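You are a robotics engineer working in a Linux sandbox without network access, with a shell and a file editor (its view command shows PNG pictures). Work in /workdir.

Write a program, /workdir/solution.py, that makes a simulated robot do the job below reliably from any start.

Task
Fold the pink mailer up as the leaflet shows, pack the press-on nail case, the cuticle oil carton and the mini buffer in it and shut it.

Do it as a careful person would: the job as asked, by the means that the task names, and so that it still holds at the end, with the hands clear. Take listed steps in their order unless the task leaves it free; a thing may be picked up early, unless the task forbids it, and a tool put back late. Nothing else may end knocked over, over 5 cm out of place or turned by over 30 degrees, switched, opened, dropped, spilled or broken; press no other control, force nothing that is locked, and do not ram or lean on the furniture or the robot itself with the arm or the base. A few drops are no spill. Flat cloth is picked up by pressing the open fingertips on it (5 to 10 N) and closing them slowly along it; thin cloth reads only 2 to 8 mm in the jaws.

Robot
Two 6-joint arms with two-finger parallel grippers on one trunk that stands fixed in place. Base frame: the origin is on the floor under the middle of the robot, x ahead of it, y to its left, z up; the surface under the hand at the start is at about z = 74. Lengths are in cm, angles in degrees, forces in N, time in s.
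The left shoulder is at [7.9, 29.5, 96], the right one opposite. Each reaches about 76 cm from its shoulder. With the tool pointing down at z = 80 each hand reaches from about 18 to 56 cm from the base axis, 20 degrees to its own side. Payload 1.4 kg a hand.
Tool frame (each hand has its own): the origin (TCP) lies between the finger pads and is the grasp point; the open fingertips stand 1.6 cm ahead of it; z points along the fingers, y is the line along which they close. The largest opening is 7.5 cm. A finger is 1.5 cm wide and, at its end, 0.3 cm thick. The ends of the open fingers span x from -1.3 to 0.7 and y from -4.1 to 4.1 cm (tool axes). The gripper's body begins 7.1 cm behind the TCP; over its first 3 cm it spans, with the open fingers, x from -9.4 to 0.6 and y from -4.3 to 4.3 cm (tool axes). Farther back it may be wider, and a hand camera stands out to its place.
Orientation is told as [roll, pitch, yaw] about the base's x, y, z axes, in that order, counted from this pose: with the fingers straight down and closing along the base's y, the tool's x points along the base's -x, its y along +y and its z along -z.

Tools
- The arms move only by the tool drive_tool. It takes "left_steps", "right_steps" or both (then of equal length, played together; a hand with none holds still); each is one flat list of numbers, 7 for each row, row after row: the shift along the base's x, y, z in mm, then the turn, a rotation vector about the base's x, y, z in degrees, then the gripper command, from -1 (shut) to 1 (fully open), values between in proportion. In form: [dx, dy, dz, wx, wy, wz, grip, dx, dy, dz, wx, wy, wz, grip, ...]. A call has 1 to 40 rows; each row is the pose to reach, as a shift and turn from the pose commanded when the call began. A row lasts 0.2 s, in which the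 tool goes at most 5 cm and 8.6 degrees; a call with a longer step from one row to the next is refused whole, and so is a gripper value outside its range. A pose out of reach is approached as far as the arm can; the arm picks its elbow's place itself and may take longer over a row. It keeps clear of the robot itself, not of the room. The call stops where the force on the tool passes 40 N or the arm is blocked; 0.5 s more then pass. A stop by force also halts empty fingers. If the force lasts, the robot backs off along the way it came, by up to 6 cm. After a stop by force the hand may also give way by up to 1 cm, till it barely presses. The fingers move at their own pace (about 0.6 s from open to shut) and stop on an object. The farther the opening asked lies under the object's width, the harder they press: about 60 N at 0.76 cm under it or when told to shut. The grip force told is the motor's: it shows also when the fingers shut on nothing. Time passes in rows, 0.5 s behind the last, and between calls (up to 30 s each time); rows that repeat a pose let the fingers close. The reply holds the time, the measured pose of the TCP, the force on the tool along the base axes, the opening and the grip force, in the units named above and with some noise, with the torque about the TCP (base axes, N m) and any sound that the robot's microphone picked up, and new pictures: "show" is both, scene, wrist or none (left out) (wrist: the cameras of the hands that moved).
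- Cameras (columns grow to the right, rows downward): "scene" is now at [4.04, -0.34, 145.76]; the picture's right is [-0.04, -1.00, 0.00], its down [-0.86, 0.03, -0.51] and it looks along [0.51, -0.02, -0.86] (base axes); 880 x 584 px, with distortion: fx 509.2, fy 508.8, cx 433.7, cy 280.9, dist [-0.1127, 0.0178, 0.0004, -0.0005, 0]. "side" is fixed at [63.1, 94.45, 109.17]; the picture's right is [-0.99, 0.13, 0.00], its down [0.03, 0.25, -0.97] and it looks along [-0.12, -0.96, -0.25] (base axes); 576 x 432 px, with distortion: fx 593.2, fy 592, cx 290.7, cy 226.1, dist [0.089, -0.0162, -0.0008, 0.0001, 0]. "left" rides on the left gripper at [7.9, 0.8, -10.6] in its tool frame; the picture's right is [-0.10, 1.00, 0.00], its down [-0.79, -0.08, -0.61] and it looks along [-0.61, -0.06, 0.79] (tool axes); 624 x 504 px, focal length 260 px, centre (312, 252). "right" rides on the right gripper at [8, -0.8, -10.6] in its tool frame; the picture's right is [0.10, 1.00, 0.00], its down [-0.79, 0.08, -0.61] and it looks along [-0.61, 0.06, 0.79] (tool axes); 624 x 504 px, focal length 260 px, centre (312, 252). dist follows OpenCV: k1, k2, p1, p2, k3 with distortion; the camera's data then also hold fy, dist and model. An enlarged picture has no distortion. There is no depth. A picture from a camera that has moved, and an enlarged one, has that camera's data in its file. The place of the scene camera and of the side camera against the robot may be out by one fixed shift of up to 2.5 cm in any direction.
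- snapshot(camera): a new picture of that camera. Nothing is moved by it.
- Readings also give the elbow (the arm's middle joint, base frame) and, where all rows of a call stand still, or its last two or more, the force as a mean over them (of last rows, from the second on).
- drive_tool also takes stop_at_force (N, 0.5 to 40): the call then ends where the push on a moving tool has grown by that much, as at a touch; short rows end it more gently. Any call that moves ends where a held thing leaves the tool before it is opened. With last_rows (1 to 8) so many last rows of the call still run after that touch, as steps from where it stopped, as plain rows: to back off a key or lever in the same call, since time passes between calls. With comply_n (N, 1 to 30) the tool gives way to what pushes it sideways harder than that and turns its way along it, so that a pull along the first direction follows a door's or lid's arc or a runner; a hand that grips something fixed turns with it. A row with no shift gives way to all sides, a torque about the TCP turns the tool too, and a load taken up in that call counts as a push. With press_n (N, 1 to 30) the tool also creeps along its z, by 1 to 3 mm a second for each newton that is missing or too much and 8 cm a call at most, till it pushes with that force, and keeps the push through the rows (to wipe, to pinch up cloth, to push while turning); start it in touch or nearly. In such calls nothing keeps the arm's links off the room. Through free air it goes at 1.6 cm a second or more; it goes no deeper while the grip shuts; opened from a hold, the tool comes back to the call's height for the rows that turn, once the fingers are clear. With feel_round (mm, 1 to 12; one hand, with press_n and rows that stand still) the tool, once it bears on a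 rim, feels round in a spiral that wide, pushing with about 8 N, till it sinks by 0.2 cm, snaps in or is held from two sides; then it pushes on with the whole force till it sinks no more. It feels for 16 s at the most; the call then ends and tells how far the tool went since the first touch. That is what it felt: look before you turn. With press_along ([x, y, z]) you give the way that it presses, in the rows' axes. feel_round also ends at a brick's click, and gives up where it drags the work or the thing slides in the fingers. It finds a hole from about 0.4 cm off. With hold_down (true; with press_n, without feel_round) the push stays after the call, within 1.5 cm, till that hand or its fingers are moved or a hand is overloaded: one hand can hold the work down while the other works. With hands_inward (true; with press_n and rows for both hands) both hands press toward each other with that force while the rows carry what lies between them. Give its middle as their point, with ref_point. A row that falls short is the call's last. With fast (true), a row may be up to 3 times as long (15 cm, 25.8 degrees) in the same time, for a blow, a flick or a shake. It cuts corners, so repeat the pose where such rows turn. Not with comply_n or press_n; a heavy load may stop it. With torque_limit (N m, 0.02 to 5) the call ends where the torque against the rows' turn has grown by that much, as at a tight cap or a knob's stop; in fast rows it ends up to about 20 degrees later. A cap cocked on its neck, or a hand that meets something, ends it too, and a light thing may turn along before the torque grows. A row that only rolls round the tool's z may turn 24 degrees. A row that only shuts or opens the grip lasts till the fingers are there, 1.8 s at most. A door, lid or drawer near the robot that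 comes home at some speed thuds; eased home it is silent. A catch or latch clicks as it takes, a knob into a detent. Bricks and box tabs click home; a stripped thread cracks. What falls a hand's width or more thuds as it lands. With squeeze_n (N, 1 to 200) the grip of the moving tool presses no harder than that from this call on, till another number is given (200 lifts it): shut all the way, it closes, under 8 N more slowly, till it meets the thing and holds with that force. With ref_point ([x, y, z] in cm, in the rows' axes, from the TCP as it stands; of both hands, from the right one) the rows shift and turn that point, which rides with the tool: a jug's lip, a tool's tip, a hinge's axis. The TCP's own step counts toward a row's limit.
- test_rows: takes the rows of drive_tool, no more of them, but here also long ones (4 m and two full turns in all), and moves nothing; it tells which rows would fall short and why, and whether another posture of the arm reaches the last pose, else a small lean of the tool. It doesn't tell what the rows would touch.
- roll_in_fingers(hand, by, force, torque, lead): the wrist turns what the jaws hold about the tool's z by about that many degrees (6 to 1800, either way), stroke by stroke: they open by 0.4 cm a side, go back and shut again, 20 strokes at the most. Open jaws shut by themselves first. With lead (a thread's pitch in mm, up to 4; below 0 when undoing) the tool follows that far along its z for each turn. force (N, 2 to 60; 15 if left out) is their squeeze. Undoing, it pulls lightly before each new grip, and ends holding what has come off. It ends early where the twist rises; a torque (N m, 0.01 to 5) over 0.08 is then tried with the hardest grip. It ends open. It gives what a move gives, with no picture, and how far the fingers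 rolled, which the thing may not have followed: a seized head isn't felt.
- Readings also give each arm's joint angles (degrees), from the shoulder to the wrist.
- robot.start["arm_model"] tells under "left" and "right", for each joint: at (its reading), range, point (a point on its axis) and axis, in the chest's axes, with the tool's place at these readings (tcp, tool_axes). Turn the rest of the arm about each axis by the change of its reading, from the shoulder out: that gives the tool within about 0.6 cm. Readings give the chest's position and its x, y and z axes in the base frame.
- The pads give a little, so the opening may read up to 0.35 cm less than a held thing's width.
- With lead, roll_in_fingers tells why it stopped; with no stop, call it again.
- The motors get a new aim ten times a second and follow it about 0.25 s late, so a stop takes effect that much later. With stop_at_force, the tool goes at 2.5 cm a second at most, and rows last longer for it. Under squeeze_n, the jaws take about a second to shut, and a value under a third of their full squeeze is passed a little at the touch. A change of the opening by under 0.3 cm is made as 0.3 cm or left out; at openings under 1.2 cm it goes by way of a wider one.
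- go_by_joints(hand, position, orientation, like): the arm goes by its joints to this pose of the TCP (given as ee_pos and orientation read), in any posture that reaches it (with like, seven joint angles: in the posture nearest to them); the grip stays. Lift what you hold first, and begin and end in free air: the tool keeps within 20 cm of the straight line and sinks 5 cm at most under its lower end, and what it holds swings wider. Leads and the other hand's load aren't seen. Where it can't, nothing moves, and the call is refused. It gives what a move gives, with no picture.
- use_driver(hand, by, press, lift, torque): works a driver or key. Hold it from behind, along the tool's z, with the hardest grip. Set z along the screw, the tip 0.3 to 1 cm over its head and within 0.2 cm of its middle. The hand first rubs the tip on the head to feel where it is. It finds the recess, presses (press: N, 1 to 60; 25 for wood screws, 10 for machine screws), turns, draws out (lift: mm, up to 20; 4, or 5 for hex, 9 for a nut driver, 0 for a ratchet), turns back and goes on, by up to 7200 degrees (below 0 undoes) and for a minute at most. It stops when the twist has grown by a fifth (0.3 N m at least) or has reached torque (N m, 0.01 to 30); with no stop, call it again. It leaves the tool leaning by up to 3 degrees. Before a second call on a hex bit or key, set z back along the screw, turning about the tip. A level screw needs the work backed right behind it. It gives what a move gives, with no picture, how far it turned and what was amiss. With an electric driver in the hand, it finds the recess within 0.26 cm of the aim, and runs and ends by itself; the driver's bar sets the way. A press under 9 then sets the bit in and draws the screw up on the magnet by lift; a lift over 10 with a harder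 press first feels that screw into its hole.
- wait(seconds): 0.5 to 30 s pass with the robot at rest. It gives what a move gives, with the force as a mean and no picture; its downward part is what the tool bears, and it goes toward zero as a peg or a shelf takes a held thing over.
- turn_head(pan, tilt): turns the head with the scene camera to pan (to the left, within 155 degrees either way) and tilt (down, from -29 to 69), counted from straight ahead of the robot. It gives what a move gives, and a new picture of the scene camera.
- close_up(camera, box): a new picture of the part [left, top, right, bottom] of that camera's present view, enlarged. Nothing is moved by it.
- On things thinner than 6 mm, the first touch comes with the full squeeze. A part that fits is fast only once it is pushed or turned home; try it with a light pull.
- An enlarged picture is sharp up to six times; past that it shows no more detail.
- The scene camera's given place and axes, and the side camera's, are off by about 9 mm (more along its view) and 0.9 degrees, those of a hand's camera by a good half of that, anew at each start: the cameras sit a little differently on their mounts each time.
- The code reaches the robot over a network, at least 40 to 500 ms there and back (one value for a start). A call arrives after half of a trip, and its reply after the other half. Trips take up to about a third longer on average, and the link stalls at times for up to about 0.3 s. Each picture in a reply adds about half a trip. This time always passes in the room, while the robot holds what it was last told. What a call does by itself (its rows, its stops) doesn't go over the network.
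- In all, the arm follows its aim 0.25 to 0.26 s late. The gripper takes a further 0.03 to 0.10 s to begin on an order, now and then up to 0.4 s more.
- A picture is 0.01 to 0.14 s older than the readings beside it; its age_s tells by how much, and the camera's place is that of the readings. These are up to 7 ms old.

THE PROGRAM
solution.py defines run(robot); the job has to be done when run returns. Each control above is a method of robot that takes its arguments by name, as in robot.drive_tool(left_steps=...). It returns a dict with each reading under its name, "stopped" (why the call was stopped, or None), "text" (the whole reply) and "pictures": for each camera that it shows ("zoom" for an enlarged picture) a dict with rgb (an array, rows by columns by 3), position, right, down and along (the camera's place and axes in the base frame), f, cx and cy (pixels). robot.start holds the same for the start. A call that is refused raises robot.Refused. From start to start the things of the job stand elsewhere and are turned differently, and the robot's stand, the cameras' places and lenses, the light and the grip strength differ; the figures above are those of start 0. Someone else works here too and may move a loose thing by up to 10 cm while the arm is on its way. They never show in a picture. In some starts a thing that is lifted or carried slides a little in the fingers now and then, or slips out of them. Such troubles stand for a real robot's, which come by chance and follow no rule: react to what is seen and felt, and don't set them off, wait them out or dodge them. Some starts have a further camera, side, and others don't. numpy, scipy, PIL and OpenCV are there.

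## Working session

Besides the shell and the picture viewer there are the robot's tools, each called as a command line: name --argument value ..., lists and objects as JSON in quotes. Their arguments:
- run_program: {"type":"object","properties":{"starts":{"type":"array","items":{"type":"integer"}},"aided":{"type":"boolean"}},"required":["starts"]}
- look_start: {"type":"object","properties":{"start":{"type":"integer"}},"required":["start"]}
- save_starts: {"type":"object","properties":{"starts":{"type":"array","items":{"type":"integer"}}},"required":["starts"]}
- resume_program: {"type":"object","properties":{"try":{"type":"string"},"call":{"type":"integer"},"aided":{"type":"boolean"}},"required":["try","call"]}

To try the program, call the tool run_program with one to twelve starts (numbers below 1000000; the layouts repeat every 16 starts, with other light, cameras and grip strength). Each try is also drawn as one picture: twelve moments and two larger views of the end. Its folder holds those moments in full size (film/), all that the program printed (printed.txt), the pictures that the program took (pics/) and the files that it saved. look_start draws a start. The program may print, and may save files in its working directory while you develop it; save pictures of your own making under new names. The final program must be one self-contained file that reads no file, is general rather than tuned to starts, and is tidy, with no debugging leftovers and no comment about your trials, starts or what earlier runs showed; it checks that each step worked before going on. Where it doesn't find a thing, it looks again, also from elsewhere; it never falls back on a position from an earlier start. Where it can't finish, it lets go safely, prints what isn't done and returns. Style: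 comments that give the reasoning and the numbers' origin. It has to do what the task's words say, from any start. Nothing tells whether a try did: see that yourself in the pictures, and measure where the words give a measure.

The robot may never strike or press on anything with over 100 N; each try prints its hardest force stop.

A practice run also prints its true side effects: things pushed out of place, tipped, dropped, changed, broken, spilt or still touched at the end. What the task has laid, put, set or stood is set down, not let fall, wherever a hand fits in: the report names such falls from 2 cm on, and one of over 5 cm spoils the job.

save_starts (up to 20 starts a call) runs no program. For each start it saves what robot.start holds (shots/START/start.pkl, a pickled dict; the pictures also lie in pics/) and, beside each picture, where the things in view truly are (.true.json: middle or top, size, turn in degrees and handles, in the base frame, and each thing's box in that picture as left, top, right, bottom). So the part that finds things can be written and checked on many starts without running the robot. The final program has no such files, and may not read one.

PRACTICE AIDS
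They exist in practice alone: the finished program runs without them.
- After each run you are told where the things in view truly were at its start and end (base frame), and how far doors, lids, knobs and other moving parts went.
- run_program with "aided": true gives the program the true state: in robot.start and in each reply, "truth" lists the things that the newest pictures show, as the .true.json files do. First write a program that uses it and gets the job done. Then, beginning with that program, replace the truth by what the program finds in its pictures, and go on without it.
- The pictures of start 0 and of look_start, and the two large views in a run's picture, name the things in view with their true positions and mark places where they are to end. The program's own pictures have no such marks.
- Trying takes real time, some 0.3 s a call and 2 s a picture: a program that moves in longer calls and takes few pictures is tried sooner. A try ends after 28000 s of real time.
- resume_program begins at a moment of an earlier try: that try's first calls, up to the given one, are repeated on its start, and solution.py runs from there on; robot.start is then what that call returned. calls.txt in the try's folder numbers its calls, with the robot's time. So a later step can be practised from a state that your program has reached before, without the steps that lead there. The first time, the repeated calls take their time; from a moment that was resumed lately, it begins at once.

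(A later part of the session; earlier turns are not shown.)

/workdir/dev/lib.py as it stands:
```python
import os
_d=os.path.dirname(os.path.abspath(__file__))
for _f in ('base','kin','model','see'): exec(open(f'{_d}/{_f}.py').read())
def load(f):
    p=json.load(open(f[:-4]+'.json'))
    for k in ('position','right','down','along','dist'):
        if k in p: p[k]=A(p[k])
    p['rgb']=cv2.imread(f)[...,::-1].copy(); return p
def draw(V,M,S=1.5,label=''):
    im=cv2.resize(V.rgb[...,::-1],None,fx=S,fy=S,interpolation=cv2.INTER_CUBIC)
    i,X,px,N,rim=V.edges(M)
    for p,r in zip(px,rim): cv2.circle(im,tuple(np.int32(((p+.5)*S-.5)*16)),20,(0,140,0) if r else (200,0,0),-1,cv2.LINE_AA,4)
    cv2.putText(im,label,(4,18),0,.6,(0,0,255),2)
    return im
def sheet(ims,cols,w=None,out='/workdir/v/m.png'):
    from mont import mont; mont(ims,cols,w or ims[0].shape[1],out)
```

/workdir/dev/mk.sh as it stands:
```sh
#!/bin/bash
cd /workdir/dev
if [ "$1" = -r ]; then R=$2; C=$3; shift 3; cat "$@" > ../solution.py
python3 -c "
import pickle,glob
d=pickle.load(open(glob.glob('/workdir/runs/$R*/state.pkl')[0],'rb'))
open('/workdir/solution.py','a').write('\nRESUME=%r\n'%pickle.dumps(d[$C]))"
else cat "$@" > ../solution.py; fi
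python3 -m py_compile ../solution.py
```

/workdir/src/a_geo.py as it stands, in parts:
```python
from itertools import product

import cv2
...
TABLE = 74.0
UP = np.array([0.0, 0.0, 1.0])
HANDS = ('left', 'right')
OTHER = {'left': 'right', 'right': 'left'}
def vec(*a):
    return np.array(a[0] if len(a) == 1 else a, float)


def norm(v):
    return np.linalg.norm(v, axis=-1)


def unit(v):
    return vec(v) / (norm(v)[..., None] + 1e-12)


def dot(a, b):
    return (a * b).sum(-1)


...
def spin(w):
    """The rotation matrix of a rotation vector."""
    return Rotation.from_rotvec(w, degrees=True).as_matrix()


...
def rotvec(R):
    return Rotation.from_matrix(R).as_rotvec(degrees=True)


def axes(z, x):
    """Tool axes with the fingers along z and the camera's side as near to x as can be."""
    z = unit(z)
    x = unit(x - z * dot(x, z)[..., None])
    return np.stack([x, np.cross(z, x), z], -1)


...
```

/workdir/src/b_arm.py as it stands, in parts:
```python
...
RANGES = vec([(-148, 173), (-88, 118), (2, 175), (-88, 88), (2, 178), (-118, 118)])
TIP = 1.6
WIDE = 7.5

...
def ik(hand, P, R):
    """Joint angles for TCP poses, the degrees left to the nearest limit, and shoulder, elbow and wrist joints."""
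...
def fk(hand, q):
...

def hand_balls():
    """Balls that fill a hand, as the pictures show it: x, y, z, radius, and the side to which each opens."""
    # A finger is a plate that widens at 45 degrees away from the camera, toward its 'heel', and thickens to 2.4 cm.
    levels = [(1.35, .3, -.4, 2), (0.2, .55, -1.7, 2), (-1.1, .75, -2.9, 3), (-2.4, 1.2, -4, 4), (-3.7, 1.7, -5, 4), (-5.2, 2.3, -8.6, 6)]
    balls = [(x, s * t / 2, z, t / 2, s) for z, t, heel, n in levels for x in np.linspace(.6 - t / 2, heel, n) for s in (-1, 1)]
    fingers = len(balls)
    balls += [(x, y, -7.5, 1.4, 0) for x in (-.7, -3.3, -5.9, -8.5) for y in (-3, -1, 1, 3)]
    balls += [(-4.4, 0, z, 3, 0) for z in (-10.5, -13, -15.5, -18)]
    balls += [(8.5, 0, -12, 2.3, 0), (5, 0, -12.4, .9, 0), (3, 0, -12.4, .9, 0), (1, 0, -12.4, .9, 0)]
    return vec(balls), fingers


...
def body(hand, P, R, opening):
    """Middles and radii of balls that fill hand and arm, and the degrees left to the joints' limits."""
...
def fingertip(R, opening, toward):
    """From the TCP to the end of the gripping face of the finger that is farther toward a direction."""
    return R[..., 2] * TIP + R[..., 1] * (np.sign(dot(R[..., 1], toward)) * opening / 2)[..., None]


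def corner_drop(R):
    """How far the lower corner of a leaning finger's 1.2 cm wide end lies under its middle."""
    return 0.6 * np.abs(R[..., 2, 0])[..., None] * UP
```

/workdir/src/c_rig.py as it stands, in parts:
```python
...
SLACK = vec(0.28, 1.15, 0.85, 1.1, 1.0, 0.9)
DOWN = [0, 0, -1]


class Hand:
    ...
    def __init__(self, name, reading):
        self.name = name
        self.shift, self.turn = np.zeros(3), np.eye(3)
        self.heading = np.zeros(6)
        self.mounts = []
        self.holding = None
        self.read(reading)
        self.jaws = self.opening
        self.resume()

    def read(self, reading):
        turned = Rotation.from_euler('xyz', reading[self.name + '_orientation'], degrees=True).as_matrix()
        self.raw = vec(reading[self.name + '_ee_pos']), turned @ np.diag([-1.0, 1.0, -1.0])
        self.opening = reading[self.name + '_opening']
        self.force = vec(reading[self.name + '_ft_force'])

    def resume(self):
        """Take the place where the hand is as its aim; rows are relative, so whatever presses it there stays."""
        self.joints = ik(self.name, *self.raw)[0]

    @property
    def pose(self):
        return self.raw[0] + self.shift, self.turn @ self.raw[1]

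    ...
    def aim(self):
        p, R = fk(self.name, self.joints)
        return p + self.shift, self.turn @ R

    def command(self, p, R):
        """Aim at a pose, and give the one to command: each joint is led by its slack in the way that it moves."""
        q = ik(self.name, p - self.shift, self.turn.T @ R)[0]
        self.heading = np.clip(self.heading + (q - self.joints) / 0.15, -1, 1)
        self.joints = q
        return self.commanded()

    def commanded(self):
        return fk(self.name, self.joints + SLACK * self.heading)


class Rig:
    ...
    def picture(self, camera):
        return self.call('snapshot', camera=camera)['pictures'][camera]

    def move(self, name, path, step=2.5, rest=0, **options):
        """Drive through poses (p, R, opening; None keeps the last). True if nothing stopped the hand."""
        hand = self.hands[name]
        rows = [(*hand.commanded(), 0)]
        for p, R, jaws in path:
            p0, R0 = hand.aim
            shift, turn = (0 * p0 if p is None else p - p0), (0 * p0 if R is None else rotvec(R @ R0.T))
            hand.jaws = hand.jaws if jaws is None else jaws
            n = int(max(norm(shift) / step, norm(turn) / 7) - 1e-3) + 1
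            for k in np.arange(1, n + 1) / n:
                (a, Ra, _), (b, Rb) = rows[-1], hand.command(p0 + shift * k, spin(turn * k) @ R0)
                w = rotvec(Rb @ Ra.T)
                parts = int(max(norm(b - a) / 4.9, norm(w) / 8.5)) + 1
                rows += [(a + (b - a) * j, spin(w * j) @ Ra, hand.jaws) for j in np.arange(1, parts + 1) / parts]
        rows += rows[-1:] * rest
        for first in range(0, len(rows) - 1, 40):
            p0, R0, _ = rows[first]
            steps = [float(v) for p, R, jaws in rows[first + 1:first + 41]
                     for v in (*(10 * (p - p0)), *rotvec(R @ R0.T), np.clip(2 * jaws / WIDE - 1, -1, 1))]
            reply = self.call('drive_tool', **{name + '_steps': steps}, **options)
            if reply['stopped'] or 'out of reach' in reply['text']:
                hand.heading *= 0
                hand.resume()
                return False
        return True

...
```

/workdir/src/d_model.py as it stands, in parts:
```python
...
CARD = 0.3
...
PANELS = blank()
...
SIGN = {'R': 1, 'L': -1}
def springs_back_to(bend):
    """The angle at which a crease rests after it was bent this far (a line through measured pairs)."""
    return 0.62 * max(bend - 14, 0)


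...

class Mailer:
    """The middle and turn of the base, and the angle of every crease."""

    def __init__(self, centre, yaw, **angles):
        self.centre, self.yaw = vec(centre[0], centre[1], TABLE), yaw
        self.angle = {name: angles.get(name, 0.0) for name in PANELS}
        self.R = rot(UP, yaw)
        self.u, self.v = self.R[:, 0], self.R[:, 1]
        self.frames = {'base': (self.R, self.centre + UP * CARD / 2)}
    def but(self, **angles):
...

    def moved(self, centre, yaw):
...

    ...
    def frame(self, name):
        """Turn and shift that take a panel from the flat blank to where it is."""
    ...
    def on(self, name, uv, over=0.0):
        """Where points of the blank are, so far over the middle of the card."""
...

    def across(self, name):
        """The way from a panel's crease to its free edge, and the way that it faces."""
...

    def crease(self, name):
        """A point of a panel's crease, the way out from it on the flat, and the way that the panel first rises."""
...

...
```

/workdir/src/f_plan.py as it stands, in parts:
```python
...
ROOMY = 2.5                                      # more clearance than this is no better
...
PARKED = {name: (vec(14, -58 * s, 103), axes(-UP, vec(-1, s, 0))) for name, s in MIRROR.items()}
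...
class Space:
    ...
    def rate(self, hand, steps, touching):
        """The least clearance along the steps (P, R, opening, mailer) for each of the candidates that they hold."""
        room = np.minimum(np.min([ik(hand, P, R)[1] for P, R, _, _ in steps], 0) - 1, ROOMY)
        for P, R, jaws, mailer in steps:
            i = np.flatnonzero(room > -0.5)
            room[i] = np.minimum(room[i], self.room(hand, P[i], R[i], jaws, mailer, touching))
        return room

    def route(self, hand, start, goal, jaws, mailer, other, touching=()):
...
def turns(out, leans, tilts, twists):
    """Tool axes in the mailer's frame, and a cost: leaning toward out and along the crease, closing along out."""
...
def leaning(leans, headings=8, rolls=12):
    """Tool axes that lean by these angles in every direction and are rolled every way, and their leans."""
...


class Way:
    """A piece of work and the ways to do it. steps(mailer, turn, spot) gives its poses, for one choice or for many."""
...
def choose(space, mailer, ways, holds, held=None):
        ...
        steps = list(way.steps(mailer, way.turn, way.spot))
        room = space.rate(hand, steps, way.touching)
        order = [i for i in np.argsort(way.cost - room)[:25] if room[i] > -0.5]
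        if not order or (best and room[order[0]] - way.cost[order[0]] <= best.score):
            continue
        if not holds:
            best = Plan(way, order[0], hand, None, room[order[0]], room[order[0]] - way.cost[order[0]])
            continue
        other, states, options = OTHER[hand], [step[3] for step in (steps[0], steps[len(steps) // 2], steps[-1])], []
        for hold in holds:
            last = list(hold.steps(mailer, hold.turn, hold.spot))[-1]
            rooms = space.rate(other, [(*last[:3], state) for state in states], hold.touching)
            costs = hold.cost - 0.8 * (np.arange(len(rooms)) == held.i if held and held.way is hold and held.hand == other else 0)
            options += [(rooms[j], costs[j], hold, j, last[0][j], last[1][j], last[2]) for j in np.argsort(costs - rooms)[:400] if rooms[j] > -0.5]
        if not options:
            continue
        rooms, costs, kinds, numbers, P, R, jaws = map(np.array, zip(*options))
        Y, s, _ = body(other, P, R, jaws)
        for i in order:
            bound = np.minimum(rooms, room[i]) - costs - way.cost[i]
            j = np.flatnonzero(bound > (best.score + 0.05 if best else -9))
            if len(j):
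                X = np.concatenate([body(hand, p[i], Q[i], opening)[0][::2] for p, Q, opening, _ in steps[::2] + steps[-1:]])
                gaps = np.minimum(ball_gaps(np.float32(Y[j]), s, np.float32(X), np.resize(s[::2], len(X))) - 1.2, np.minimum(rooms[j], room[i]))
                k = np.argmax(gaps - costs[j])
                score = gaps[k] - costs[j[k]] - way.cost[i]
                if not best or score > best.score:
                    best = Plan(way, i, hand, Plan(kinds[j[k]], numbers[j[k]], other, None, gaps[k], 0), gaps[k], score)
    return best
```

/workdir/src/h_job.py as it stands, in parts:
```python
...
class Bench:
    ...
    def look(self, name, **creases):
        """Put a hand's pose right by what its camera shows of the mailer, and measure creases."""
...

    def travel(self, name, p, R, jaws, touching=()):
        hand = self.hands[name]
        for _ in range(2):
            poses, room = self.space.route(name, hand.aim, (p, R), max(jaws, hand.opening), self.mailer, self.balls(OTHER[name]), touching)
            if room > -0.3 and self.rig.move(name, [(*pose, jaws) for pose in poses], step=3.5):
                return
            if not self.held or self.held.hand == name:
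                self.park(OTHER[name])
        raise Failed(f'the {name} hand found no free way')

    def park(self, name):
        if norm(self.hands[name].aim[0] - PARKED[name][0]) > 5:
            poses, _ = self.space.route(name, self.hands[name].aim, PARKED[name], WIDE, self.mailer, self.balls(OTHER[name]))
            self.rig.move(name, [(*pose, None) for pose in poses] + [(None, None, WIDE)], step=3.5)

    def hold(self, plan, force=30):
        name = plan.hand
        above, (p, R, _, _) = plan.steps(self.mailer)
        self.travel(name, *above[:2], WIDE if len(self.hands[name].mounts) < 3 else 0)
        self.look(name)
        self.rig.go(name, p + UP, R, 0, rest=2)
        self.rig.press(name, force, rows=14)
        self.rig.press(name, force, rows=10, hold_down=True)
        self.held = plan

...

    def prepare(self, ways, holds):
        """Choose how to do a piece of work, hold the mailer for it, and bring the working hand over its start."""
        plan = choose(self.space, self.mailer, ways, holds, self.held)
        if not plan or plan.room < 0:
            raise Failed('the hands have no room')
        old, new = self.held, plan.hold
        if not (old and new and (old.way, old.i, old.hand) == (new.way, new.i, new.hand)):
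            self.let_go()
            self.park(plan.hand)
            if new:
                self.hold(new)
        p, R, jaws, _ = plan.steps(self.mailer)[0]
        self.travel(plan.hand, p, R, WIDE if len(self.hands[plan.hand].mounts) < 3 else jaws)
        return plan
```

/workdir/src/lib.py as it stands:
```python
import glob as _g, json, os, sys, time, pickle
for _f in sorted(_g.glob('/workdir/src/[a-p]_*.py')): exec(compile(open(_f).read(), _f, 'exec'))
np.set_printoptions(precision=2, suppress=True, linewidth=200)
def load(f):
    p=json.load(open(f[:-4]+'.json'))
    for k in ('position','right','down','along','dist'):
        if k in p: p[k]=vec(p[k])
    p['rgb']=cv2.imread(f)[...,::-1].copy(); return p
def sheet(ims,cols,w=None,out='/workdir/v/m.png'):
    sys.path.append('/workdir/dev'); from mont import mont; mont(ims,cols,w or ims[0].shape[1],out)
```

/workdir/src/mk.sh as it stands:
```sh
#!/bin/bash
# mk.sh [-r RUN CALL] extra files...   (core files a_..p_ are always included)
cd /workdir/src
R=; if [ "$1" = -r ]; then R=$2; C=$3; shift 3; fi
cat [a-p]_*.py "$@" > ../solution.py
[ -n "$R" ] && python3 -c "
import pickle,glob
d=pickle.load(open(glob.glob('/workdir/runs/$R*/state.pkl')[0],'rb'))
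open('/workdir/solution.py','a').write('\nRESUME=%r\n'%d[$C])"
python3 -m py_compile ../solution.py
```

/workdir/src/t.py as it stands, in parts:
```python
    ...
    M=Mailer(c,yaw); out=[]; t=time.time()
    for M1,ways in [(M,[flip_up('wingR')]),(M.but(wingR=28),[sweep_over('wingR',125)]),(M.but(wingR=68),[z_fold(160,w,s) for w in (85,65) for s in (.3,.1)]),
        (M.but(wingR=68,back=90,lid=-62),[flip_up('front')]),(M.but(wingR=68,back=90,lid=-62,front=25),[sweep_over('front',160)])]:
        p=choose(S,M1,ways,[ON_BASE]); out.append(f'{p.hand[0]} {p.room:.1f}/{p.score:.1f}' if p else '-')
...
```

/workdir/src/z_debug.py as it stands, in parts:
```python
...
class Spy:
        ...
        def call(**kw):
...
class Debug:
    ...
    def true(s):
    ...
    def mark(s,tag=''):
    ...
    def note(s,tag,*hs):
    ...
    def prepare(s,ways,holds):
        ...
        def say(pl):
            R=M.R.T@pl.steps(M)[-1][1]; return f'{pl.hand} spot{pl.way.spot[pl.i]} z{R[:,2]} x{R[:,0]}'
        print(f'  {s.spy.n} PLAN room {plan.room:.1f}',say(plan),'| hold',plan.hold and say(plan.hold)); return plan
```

```bash
cd /workdir/src
python3 - <<'EOF'
import re
s=open('a_geo.py').read()
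s=s.replace("from itertools import product\n","from collections import namedtuple\nfrom itertools import product\n")
s=s.replace("UP = np.array([0.0, 0.0, 1.0])\n","UP, ZERO = np.array([0.0, 0.0, 1.0]), np.zeros(3)\n")
open('a_geo.py','w').write(s)

s=open('b_arm.py').read()
s=s.replace("TIP = 1.6\n","STIFFNESS = vec(75, 75, 78, 12, 13, 12)  # N m a radian: the joints' torque over their lag while the hand presses\nTIP = 1.6\n")
s=s.replace('''def hand_balls():''','''def give(hand, q, push):
    """By how many degrees the joints yield when the fingertips push with a force."""
    P, R = fk(hand, q[..., None, :] + 0.1 * np.eye(7, 6))
    tips = P + TIP * R[..., 2]
    levers = (tips[..., :6, :] - tips[..., 6:, :]) / 100 / np.radians(0.1)
    return np.degrees(dot(levers, push[..., None, :]) / STIFFNESS)


def hand_balls():''')
open('b_arm.py','w').write(s)

s=open('c_rig.py').read()
s=s.replace("DOWN = [0, 0, -1]\n","""# A pose to reach (None keeps the last), the force of the fingertips there, and the mailer as it then is.
Step = namedtuple('Step', 'p R jaws push mailer', defaults=(None, None, None, ZERO, None))
""")
s=s.replace("        self.heading = np.zeros(6)\n        self.mounts","        self.mounts")
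s=s.replace('''        """Take the place where the hand is as its aim; rows are relative, so whatever presses it there stays."""
        self.joints = ik(self.name, *self.raw)[0]
''','''        """After a stop the robot's aim is where the hand is."""
        self.joints, self.heading, self.push = ik(self.name, *self.raw)[0], np.zeros(6), ZERO
''')
s=s.replace('''    def command(self, p, R):
        """Aim at a pose, and give the one to command: each joint is led by its slack in the way that it moves."""''','''    def command(self, p, R, push):''')
s=s.replace('''        self.joints = q
        return self.commanded()

    def commanded(self):
        return fk(self.name, self.joints + SLACK * self.heading)
''','''        self.joints, self.push = q, push
        return self.commanded()

    def commanded(self):
        """Each joint is led by its slack and by what it yields to the push, so that the hand keeps its pose."""
        return fk(self.name, self.joints + SLACK * self.heading + give(self.name, self.joints, self.push))
''')
a=s.index("    def move(self"); 
s=s[:a]+'''    def move(self, name, steps, stride=2.5, rest=0, **options):
        """Drive through steps, by stride cm or 5 N a row at most. True if nothing stopped the hand."""
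        hand = self.hands[name]
        rows = [(*hand.commanded(), 0)]
        for step in steps:
            (p, R), push = hand.aim, hand.push
            shift, turn = (ZERO if step.p is None else step.p - p), (ZERO if step.R is None else rotvec(step.R @ R.T))
            hand.jaws = hand.jaws if step.jaws is None else step.jaws
            n = int(max(norm(shift) / stride, norm(turn) / 7, norm(step.push - push) / 5) - 1e-3) + 1
            for k in np.arange(1, n + 1) / n:
                (a, Ra, _), (b, Rb) = rows[-1], hand.command(p + shift * k, spin(turn * k) @ R, push + (step.push - push) * k)
                w = rotvec(Rb @ Ra.T)
                parts = int(max(norm(b - a) / 4.9, norm(w) / 8.5)) + 1
                rows += [(a + (b - a) * j, spin(w * j) @ Ra, hand.jaws) for j in np.arange(1, parts + 1) / parts]
        rows += rows[-1:] * rest
        for first in range(0, len(rows) - 1, 40):
            p0, R0, _ = rows[first]
            numbers = [float(v) for p, R, jaws in rows[first + 1:first + 41]
                       for v in (*(10 * (p - p0)), *rotvec(R @ R0.T), np.clip(2 * jaws / WIDE - 1, -1, 1))]
            reply = self.call('drive_tool', **{name + '_steps': numbers}, **options)
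            if reply['stopped'] or 'out of reach' in reply['text']:
                hand.resume()
                return False
        return True

    def go(self, name, p=None, R=None, jaws=None, push=ZERO, **options):
        return self.move(name, [Step(p, R, jaws, push)], **options)

    def settle(self, name, step, within=0.2, tries=2):
        """Add what the hand still lacks of a pose to its aim."""
        hand = self.hands[name]
        for _ in range(tries):
            p, R = hand.pose
            error = rotvec(step.R @ R.T)
            if norm(step.p - p) < within and norm(error) < 2.5:
                break
            self.go(name, hand.aim[0] + 0.9 * (step.p - p), spin(0.7 * error) @ hand.aim[1], push=hand.push)


'''
open('c_rig.py','w').write(s)

s=open('d_model.py').read()
s=s.replace('''class Mailer:''','''def crease_torque(length, bend, rest=0):
    """N cm that hold a crease of this length at an angle: elastic near its rest, and softer where it yields."""
    return 0.019 * length * min(bend - rest, bend - springs_back_to(bend))


class Mailer:''')
open('d_model.py','w').write(s)

s=open('f_plan.py').read()
s=s.replace('''        """The least clearance along the steps (P, R, opening, mailer) for each of the candidates that they hold."""
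        room = np.minimum(np.min([ik(hand, P, R)[1] for P, R, _, _ in steps], 0) - 1, ROOMY)
        for P, R, jaws, mailer in steps:
            i = np.flatnonzero(room > -0.5)
            room[i] = np.minimum(room[i], self.room(hand, P[i], R[i], jaws, mailer, touching))
        return room
''','''        """The least clearance along the steps for each of the choices that they hold."""
        room = np.minimum(np.min([ik(hand, step.p, step.R)[1] for step in steps], 0) - 1, ROOMY)
        for step in steps:
            i = np.flatnonzero(room > -0.5)
            P, R = step.p[i], step.R[i]
            room[i] = np.minimum(room[i], self.room(hand, P, R, step.jaws, step.mailer, touching))
            if norm(step.push).max() > 8:
                # The command, which leads a pushing hand, has to be in reach too.
                q = ik(hand, P, R)[0]
                q = q + give(hand, q, (step.push + 0 * step.p)[i])
                room[i] = np.minimum(room[i], np.minimum(q - RANGES[:, 0], RANGES[:, 1] - q).min(-1) / 3 - 0.5)
        return room
''')
s=s.replace("[step[3] for step in (steps[0]","[step.mailer for step in (steps[0]")
s=s.replace("[(*last[:3], state) for state in states]","[last._replace(mailer=state) for state in states]")
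s=s.replace("last[0][j], last[1][j], last[2])","last.p[j], last.R[j], last.jaws)")
s=s.replace("[body(hand, p[i], Q[i], opening)[0][::2] for p, Q, opening, _ in steps[::2] + steps[-1:]]","[body(hand, step.p[i], step.R[i], step.jaws)[0][::2] for step in steps[::2] + steps[-1:]]")
open('f_plan.py','w').write(s)

s=open('h_job.py').read()
s=s.replace("[(*pose, jaws) for pose in poses], step=3.5)","[Step(*pose, jaws) for pose in poses], stride=3.5)")
s=s.replace("[(*pose, None) for pose in poses] + [(None, None, WIDE)], step=3.5)","[Step(*pose) for pose in poses] + [Step(jaws=WIDE)], stride=3.5)")
a=s.index("    def hold(self"); b=s.index("    def prepare(")
s=s[:a]+'''    def approach(self, plan):
        """Bring a hand to the first step of a plan. Its jaws stay open until its camera's mount is known."""
        step = plan.steps(self.mailer)[0]
        self.travel(plan.hand, step.p, step.R, WIDE if len(self.hands[plan.hand].mounts) < 3 else step.jaws)

    def hold(self, plan):
        self.approach(plan)
        self.look(plan.hand)
        self.rig.move(plan.hand, plan.steps(self.mailer), stride=1)
        self.held = plan

    def let_go(self):
        if self.held:
            name, self.held = self.held.hand, None
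            p, R = self.hands[name].pose
            self.rig.move(name, [Step(p + 0.5 * UP, R), Step(p + 4 * UP)])

'''+s[b:]
s=s.replace('''        p, R, jaws, _ = plan.steps(self.mailer)[0]
        self.travel(plan.hand, p, R, WIDE if len(self.hands[plan.hand].mounts) < 3 else jaws)
''','''        self.approach(plan)
''')
open('h_job.py','w').write(s)
s=open('z_debug.py').read()
s=s.replace("pl.steps(M)[-1][1]","pl.steps(M)[-1].R")
open('z_debug.py','w').write(s)
EOF
cat > g_ways.py <<'EOF'
# ---------------------------------------------------------------- ways to handle card

FLIP_JAWS = 4.5
# Places on the free edges for a finger, clear of the thumb notch and of the tabs.
EDGE = {'front': [(u, -12.2) for u in (-7, -4, 4, 7)],
        **{'inner' + side: [(s * 22.85, 0)] for side, s in SIGN.items()},
        **{'wing' + side: [(s * 14, 19)] for side, s in SIGN.items()}}


def press_on(name, spots, force=28):
    """Shut fingertips stand on a panel that lies on the table; friction then holds it with about 0.65 of their force."""
    def steps(mailer, turn, spot):
        R = mailer.R @ turn
        p = mailer.on(name, spot, CARD / 2) - R[..., 2] * TIP + corner_drop(R)
        yield Step(p + 4 * UP, R, 0, ZERO, mailer)
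        yield Step(p, R, 0, ZERO, mailer)
        yield Step(p, R, 0, -force * UP, mailer)
    R, lean = leaning((0, 11, 22, 32))
    return Way(steps, (R, 0.7 * (lean / 32) ** 2), spots, ('table',))


def flip_up(name):
    """The outer finger's pad slides against a flat edge, bears hard on it, and carries it up by friction."""
    def steps(mailer, turn, spot):
        R, out = mailer.R @ turn, mailer.crease(name)[1]
        offset = corner_drop(R) - fingertip(R, FLIP_JAWS, out) - CARD / 2 * UP
        p = mailer.on(name, spot) * (1, 1, 0) + (TABLE + CARD / 2) * UP + offset
        yield Step(p + out + 4 * UP, R, FLIP_JAWS, ZERO, mailer)
        yield Step(p + out + 0.8 * UP, R, FLIP_JAWS, ZERO, mailer)
        yield Step(p + out, R, FLIP_JAWS, -6 * UP, mailer)
        yield Step(p, R, FLIP_JAWS, -6 * UP - 11 * out, mailer)
        yield Step(p, R, FLIP_JAWS, -11 * out, mailer)
        for angle, force in ((20, 11), (40, 8), (60, 4)):
            state = mailer.but(**{name: angle})
            yield Step(state.on(name, spot) + offset, R, FLIP_JAWS, -force * out, state)
    return Way(steps, turns(PANELS[name][2], (12,), (0, -12, 12, -24, 24, -34, 34), (0, 180)), EDGE[name], ('table', name))


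def bearing(mailer, name, spot, R, jaws=0, depth=1.6):
    """Where the TCP is when a finger bears on a panel's outer face, so far in from its free edge.

    While the panel is flatter than the finger, it is the edge that lies on the finger.
    """
    edge, out = mailer.on(name, spot, -CARD / 2), mailer.crease(name)[1]
    along, face = mailer.across(name)
    finger = -R[..., 2]
    tip = edge - depth * np.where(dot(finger, face)[..., None] > 0, finger, along)
    tip[..., 2] = np.maximum(tip[..., 2], TABLE + 0.4 + corner_drop(R)[..., 2])
    return tip - fingertip(R, jaws, out)


def sweep_over(name, bend, length, lever):
    """Shut fingertips go under a raised panel and push it round its level crease."""
    def steps(mailer, turn, spot):
        R, out = mailer.R @ turn, mailer.crease(name)[1]
        p = bearing(mailer, name, spot, R) + 1.5 * out
        yield Step(p + 4 * UP, R, 0, ZERO, mailer)
        yield Step(p, R, 0, ZERO, mailer)
        for angle in np.linspace(mailer.angle[name], bend, 8):
            state = mailer.but(**{name: angle})
            push = state.across(name)[1] * crease_torque(length, angle, mailer.angle[name]) / lever
            yield Step(bearing(state, name, spot, R), R, 0, push, state)
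    return Way(steps, turns(PANELS[name][2], (30, 15, 42), (0, -18, 18, -36, 36), (0, 180, 30, -30, 150, 210)), EDGE[name], ('table', name))


def pinch(mailer, name, turn, spot):
    """The pose of a hand whose fingertips reach to a spot of a panel; turn is given in the panel's frame."""
    R = mailer.frame(name)[0] @ turn
    return mailer.on(name, spot) - TIP * R[..., 2], R


def in_plane(name, slants):
    """Tool axes, in a panel's frame, that come over its free edge and close on its faces, and their cost."""
    out = vec(*PANELS[name][2], 0)
    slant, side = vec(list(product(slants, (1, -1)))).T
    return spin(np.outer(slant, UP)) @ axes(-out + 0 * side[:, None], np.outer(side, np.cross(UP, out))), np.abs(slant) / 100


def z_fold(bend, wing, share):
    """The right wing, pinched, carries the lid's crease round the back wall's arc while the lid stays rather flat."""
    def steps(mailer, turn, spot):
        p, R = pinch(mailer, 'wingR', turn, spot)
        yield Step(p - 5 * R[..., 2], R, 3.5, ZERO, mailer)
        yield Step(p, R, 3.5, ZERO, mailer)
        for back in np.linspace(mailer.angle['back'], bend, 9):
            state = mailer.but(back=back, lid=(share - 1) * back, wingR=wing)
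            push = state.across('back')[1] * (crease_torque(19, back) + crease_torque(17.5, (1 - share) * back)) / 6.3
            yield Step(*pinch(state, 'wingR', turn, spot), 0, push, state)
    return Way(steps, in_plane('wingR', (0, -15, 15, -30, 30, -45, 45)), [(10.6, 18.5)], ('wingR',), abs(wing - 85) / 60 + abs(share - 0.2))


ON_BASE = press_on('base', list(product((-7, -3.5, 0, 3.5, 7), (-3, 0, 3))))


EOF
cat > i_fold.py <<'EOF'
class Folder(Bench):
    """Bending the creases."""

    def bent(self, **bends):
        self.mailer = self.mailer.but(**{name: np.sign(a) * springs_back_to(abs(a)) for name, a in bends.items()})

    def flip(self, name, holds):
        plan = self.prepare([flip_up(name)], holds)
        rig, side = self.rig, plan.hand
        self.look(side)
        rig.move(side, plan.steps(self.mailer)[1:2])
        self.look(side)
        steps = plan.steps(self.mailer)
        rig.settle(side, steps[1], tries=1)
        rig.move(side, steps[2:4], stride=0.3)
        self.note('at edge', side)
        # The edge creeps off a slow finger, so the lift is one quick stroke.
        rig.move(side, steps[4:], stride=3)
        self.note('up', side)
        out = self.mailer.crease(name)[1]
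        rig.move(side, [Step(steps[-1].p + 4 * out), Step(steps[0].p + out + 2 * UP)])
        self.bent(**{name: 50})
        self.look(side, **{name: 15})

    def sweep(self, way, name, holds):
        plan = self.prepare([way], holds)
        rig, side = self.rig, plan.hand
        self.look(side, **{name: 8})
        steps = plan.steps(self.mailer)
        rig.move(side, steps)
        self.note('swept', side)
        rig.settle(side, steps[-1])
        self.note('settled', side)
        self.bent(**{name: steps[-1].mailer.angle[name]})
        # Back the way it came, until the panel has stopped following.
        back = [Step(step.p) for step in steps[-2:1:-1] if step.mailer.angle[name] > self.mailer.angle[name] - 35]
        rig.move(side, back + [Step(back[-1].p - 5 * steps[0].R[:, 2])])
        self.look(side, **{name: 12})

    def back_wall(self, bend):
        plan = self.prepare([z_fold(bend, wing, share) for wing in (85, 65) for share in (0.3, 0.1)], [ON_BASE])
        rig, side = self.rig, plan.hand
        self.look(side, wingR=8)
        steps = plan.steps(self.mailer)
        rig.move(side, steps[:2])
        rig.settle(side, steps[1])
        rig.go(side, jaws=0)
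        self.note('pinched', side)
        rig.move(side, steps[2:], stride=1.5)
        self.note('carried', side)
        rig.settle(side, steps[-1])
        self.note('settled', side)
        self.bent(back=bend, lid=steps[-1].mailer.angle['lid'])
        p, R = pinch(self.mailer, 'wingR', plan.way.turn[plan.i], plan.way.spot[plan.i])
        rig.move(side, [step._replace(push=ZERO) for step in steps[-2:-4:-1]] + [Step(p, R)], stride=1.5)
        rig.go(side, jaws=3.5)
        rig.go(side, p - 6 * R[:, 2])
        self.look(side, back=8, lid=12, wingR=10)


EOF
cat > x1.py <<'EOF'
class Job(Debug,Folder): pass
def run(robot):
    j=Job(robot)
    j.rig.picture('scene'); j.mailer=j.true()
    for h in HANDS: j.park(h)
    j.mark('parked')
    j.flip('wingR',[ON_BASE]); j.mark('flip')
    j.sweep(sweep_over('wingR',125,10.6,3.7),'wingR',[ON_BASE]); j.mark('wing')
    j.back_wall(160); j.mark('back')
    j.flip('front',[ON_BASE]); j.mark('flip')
    j.sweep(sweep_over('front',160,19,4.7),'front',[ON_BASE]); j.mark('front')
EOF
sed -i "s/sweep_over('wingR',125)/sweep_over('wingR',125,10.6,3.7)/; s/sweep_over('front',160)/sweep_over('front',160,19,4.7)/" t.py; python3 t.py
python3 -c "
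from lib import *
for h in HANDS: print(ik(h,*PARKED[h])[:2])"
./mk.sh z_debug.py x1.py
```

```text
(38.7, -20.9) -82 ['r 2.5/2.1', 'r 2.5/2.0', 'r 1.5/1.2', 'l 2.5/2.3', 'r 1.2/0.9'] 1.6
(30.6, -13.9) -106 ['r 2.5/2.5', 'r 2.5/2.5', 'r 1.6/1.5', 'r -2.5/-2.6', 'l 0.5/-0.3'] 1.6
(37.9, -7.5) -111 ['r 2.5/2.5', 'r 2.5/2.5', 'r 1.6/1.5', 'l 2.5/2.3', 'l 1.3/1.0'] 2.4
(38, -13) -120 ['r 2.5/2.5', 'r 2.5/2.5', 'r 1.6/1.5', 'l 2.5/2.3', 'l 2.1/1.6'] 1.9
(39, -27.4) -127 ['r 2.5/2.2', 'r 2.5/2.2', 'r 1.6/1.2', 'l 2.5/2.2', 'l 2.1/1.6'] 1.2
(34.6, -12.1) -148 ['r 2.5/2.5', 'r 2.5/2.5', 'r 1.6/1.5', 'l 2.4/2.3', 'l 2.0/1.8'] 2.3
(35.7, -16.5) -160 ['r 2.5/2.5', 'r 2.5/2.3', 'r 1.6/1.5', 'l 2.2/2.1', 'l 1.6/1.4'] 2.0
(44.9, -24.7) -71 ['r 0.8/0.1', 'r 0.9/-0.2', 'r 1.5/0.6', 'l 2.5/2.1', 'l 1.6/0.9'] 1.3
(array([-70.35,  14.01,  77.37,  88.62,  90.  , -25.35]), np.float64(-0.6170614925332671))
(array([-70.35,  14.01,  77.37,  88.62,  90.  , -25.35]), np.float64(-0.6170614925332671))
```

```bash
cd /workdir/src
sed -i "s/^PARKED = .*/PARKED = {name: fk(name, vec(-70, 10, 85, 70, 90, 0)) for name in HANDS}  # out at the sides, out of the head's view/" f_plan.py
python3 -c "
from lib import *
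for h in HANDS: print(PARKED[h])"
./mk.sh z_debug.py x1.py
```

```text
(array([ 17.45,  61.47, 101.5 ]), array([[-0.33, -0.94,  0.09],
       [-0.91,  0.34,  0.24],
       [-0.26,  0.  , -0.97]]))
(array([ 17.45, -61.47, 101.5 ]), array([[-0.33,  0.94,  0.09],
       [ 0.91,  0.34, -0.24],
       [-0.26,  0.  , -0.97]]))
```

run_program --starts '[3]' --aided true

```text
start 3: the program crashed; ended at 58 s after 28 calls; force stops 0; side effects: nail mailer is still touched; picture: runs/045_start3/film.png
truly, at the start (base frame, cm): pink mailer middle [39.0, -27.4, 74.1], turned -127.0 degrees; press-on nail case middle [49.9, 13.0, 75.2], turned -179.0 degrees; pink mailer inside top [39.3, -27.7, 74.3], turned -127.0 degrees; cuticle oil carton middle [49.8, 20.2, 75.2], turned -179.0 degrees; mini buffer middle [49.7, 25.8, 75.2], turned -179.0 degrees; pink mailer left front ear middle [39.2, -12.4, 74.1], turned to -0.0 degrees (shut 90.0, open 0.0); pink mailer front wall middle [31.8, -21.9, 74.1], turned to 0.0 degrees (shut 90.0, open 0.0); pink mailer left outer wall middle [46.8, -17.1, 74.1], turned to -0.0 degrees (shut 90.0, open 0.0); pink mailer left wall top middle [49.0, -14.3, 74.1], turned to 0.0 degrees (shut 90.0, open 0.0); pink mailer right front ear middle [24.5, -31.6, 74.1], turned to -0.0 degrees (shut 90.0, open 0.0); pink mailer left inner wall middle [51.0, -11.6, 74.1], turned to 0.0 degrees (shut 90.0, open 0.0); pink mailer right outer wall middle [31.1, -37.8, 74.1], turned to -0.0 degrees (shut 90.0, open 0.0); pink mailer left back ear middle [53.4, -23.2, 74.1], turned to 0.0 degrees (shut 90.0, open 0.0); pink mailer back wall middle [46.2, -32.9, 74.1], turned to -0.0 degrees (shut 90.0, open 0.0); pink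 mailer right wall top middle [29.0, -40.5, 74.1], turned to 0.0 degrees (shut 90.0, open 0.0); pink mailer right inner wall middle [26.9, -43.3, 74.1], turned to 0.0 degrees (shut 90.0, open 0.0)
truly, at the end (base frame, cm): pink mailer middle [39.7, -27.5, 74.1], turned -123.0 degrees; press-on nail case middle [49.9, 13.0, 75.2], turned -179.0 degrees; pink mailer inside top [40.1, -27.7, 74.3], turned -123.0 degrees; cuticle oil carton middle [49.8, 20.2, 75.2], turned -179.0 degrees; mini buffer middle [49.7, 25.8, 75.2], turned -179.0 degrees; pink mailer left outer wall middle [46.9, -16.6, 74.2], turned to 0.0 degrees (shut 90.0, open 0.0); pink mailer left front ear middle [38.9, -12.5, 74.2], turned to 0.0 degrees (shut 90.0, open 0.0); pink mailer right lid wing middle [48.7, -46.6, 74.2], turned to 1.3 degrees (shut 90.0, open 0.0); pink mailer front wall middle [32.2, -22.5, 74.2], turned to 0.0 degrees (shut 90.0, open 0.0); pink mailer left wall top middle [48.8, -13.7, 74.2], turned to -0.0 degrees (shut 90.0, open 0.0); pink mailer right back ear middle [40.5, -42.5, 74.2], turned to 0.0 degrees (shut 90.0, open 0.0); pink mailer left inner wall middle [50.7, -10.9, 74.2], turned to -0.0 degrees (shut 90.0, open 0.0); pink mailer left back ear middle [53.8, -22.3, 74.2], turned to 0.0 degrees (shut 90.0, open 0.0); pink mailer back wall middle [47.3, -32.5, 74.2], turned to 0.0 degrees (shut 90.0, open 0.0); pink mailer lid middle [54.7, -37.4, 74.2], turned to -0.0 degrees (shut 90.0, open 0.0); pink mailer tuck flap middle [61.8, -42.0, 74.2], turned to 0.0 degrees (shut 90.0, open 0.0)
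truly, parts that move: pink mailer left front ear turns from 90 (shut) to 0 (open) degrees: -0 at the start, -0 to -0 on the way, 0 at the end; pink mailer front wall turns from 90 (shut) to 0 (open) degrees: 0 at the start, 0 to 0 on the way, 0 at the end; pink mailer left outer wall turns from 90 (shut) to 0 (open) degrees: -0 at the start, -0 to -0 on the way, 0 at the end; pink mailer left wall top turns from 90 (shut) to 0 (open) degrees: 0 at the start, 0 to 0 on the way, -0 at the end; pink mailer right front ear turns from 90 (shut) to 0 (open) degrees: -0 at the start, -0 to -0 on the way, -0 at the end; pink mailer left inner wall turns from 90 (shut) to 0 (open) degrees: 0 at the start, 0 to 0 on the way, -0 at the end; pink mailer right outer wall turns from 90 (shut) to 0 (open) degrees: -0 at the start, -0 to -0 on the way, -0 at the end; pink mailer left back ear turns from 90 (shut) to 0 (open) degrees: 0 at the start, 0 to 0 on the way, 0 at the end
== MARK 4 parked (13s)
  7 look l q0.99 fix[-0.2 -0.5  0.1][-0. -3. -2.] [ 39.  -27.4]-127 
  9 PLAN room 2.5 right spot[14. 19.] z[-0.2 -0.  -1. ] x[-0. -1.  0.] | hold left spot[-7. -3.] z[ 0.3  0.3 -0.9] x[-0.9  0.5 -0.1]
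  10 look r q0.94 fix[-0.1 -0.9  0.5][-2. -5. -0.] [ 39.  -27.4]-127 
  12 look r q0.93 fix[ 0.1 -1.2  0.3][-2. -5. -0.] [ 39.  -27.4]-127 
  15 at edge [ 39.1 -27.4]-127  r[11.4 19.4  1. ] o4.56 F[10. -7.  9.]
  17 up [ 39.7 -27.5]-123  r[ 8.1 17.5  4.8] o4.48 F[-0.  5. -2.]
  19 look r q0.95 fix[ 0.1 -1.   0. ][-2. -6. -0.] wingR~-2 [ 39.7 -27.5]-123 
== MARK 19 flip (61s)
  20 PLAN room 2.5 right spot[14. 19.] z[-0.5 -0.  -0.9] x[-0. -1.  0.] | hold left spot[-7. -3.] z[ 0.3  0.3 -0.9] x[-0.9  0.5 -0.1]
  21 look r q0.94 fix[ 0.3 -1.4 -0.2][-3. -5. -0.] wingR~1 [ 39.7 -27.5]-123 
  23 swept [ 39.7 -27.5]-123  r[ 5.6 18.6  2.9] o0.0 F[ 1. -5.  2.]
  26 settled [ 39.7 -27.5]-123  r[ 6.9 19.2  3.4] o0.0 F[-0. -9. -0.]
  28 look r q0.97 fix[ 0.1 -1.3 -0. ][-3. -5. -0.] wingR~-1 [ 39.7 -27.5]-123 
== MARK 28 wing (83s)
Traceback (most recent call last):
  File "solution.py", line 1041, in run
    j.back_wall(160); j.mark('back')
    ~~~~~~~~~~~^^^^^
  File "solution.py", line 946, in back_wall
    plan = self.prepare([z_fold(bend, wing, share) for wing in (85, 65) for share in (0.3, 0.1)], [ON_BASE])
  File "solution.py", line 1029, in prepare
    plan=super().prepare(ways,holds); M=s.mailer
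  File "solution.py", line 895, in prepare
    raise Failed('the hands have no room')
<run_path>.Failed: the hands have no room
```

```bash
cd /workdir/src
python3 - <<'EOF'
s=open('g_ways.py').read()
s=s.replace('''def press_on(name, spots, force=28):
    """Shut fingertips stand on a panel that lies on the table; friction then holds it with about 0.65 of their force."""
    def steps(mailer, turn, spot):
        R = mailer.R @ turn
        p = mailer.on(name, spot, CARD / 2) - R[..., 2] * TIP + corner_drop(R)
        yield Step(p + 4 * UP, R, 0, ZERO, mailer)
        yield Step(p, R, 0, ZERO, mailer)
        yield Step(p, R, 0, -force * UP, mailer)
''','''def press_on(spots, force=28, drag_to=None):
    """Shut fingertips stand on card that lies on the table, to hold it or to drag it along."""
    def steps(mailer, turn, spot):
        R = mailer.R @ turn
        p = mailer.on('base', spot, CARD / 2) - R[..., 2] * TIP + corner_drop(R)
        yield Step(p + 4 * UP, R, 0, ZERO, mailer)
        yield Step(p, R, 0, ZERO, mailer)
        yield Step(p, R, 0, -force * UP, mailer)
        for k in () if drag_to is None else (0, 0.5, 1):
            shift = drag_to.centre - mailer.centre
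            yield Step(p + k * shift, R, 0, force * (GRIP_OF_TABLE * unit(shift) - UP), mailer.moved(mailer.centre + k * shift, mailer.yaw))
''')
s=s.replace("FLIP_JAWS = 4.5\n","FLIP_JAWS = 4.5\nGRIP_OF_TABLE = 0.65  # friction of card on the table, from the force while dragging\n")
s=s.replace("ON_BASE = press_on('base', list(product((-7, -3.5, 0, 3.5, 7), (-3, 0, 3))))","ON_BASE = press_on(list(product((-7, -3.5, 0, 3.5, 7), (-3, 0, 3))))\nON_LID = press_on(list(product((-4, 0, 3), (10, 15, 19))))")
s=s.replace("def flip_up(name):","def flip_up(name,lean=12,F=11,arc=((20, 1), (40, .75), (60, .4))):")
s=s.replace("- 11 * out","- F * out").replace("-11 * out","-F * out").replace("for angle, force in ((20, 11), (40, 8), (60, 4)):","for angle, force in arc:").replace("-force * out, state","-force * F * out, state").replace("(12,), (0, -12","(lean,), (0, -12")
open('g_ways.py','w').write(s)
s=open('i_fold.py').read()
s=s.replace('''    def flip(self, name, holds):
        plan = self.prepare([flip_up(name)], holds)''','''    def drag(self, goal):
        plan = self.prepare([press_on(list(product((-5, 0, 5), (-3, 3, 9))), 12, goal)], [])
        self.look(plan.hand)
        steps = plan.steps(self.mailer)
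        self.rig.move(plan.hand, steps, stride=1)
        self.note('dragged', plan.hand)
        self.rig.settle(plan.hand, steps[-1], within=0.7)
        self.note('settled', plan.hand)
        self.held, self.mailer = plan, steps[-1].mailer
        self.let_go()
        self.look(plan.hand)

    def flip(self, name, holds, **kw):
        plan = self.prepare([flip_up(name, **kw)], holds)''')
s=s.replace("        self.note('at edge', side)\n","")
open('i_fold.py','w').write(s)
EOF
cat > x1.py <<'EOF'
class Job(Debug,Folder): pass
for n,sp in (('bearR',(14.95,8.3)),('fearR',(14.95,-8.3)),('fearL',(-14.95,-8.3)),('bearL',(-14.95,8.3))): EDGE[n]=[sp]
def run(robot):
    j=Job(robot)
    j.drag(j.mailer.moved((37,-12),-127)); j.mark('dragged')
    j.flip('wingR',[ON_LID],lean=12); j.mark('flip')
    j.flip('bearR',[ON_LID],lean=0); j.mark('flip')
    j.flip('innerR',[ON_BASE],lean=0); j.mark('flip')
    j.flip('fearR',[ON_BASE],lean=-4); j.mark('flip')
    j.flip('front',[ON_BASE],lean=4); j.mark('flip')
EOF
./mk.sh -r 045 4 z_debug.py x1.py
```

```text
(no output)
```

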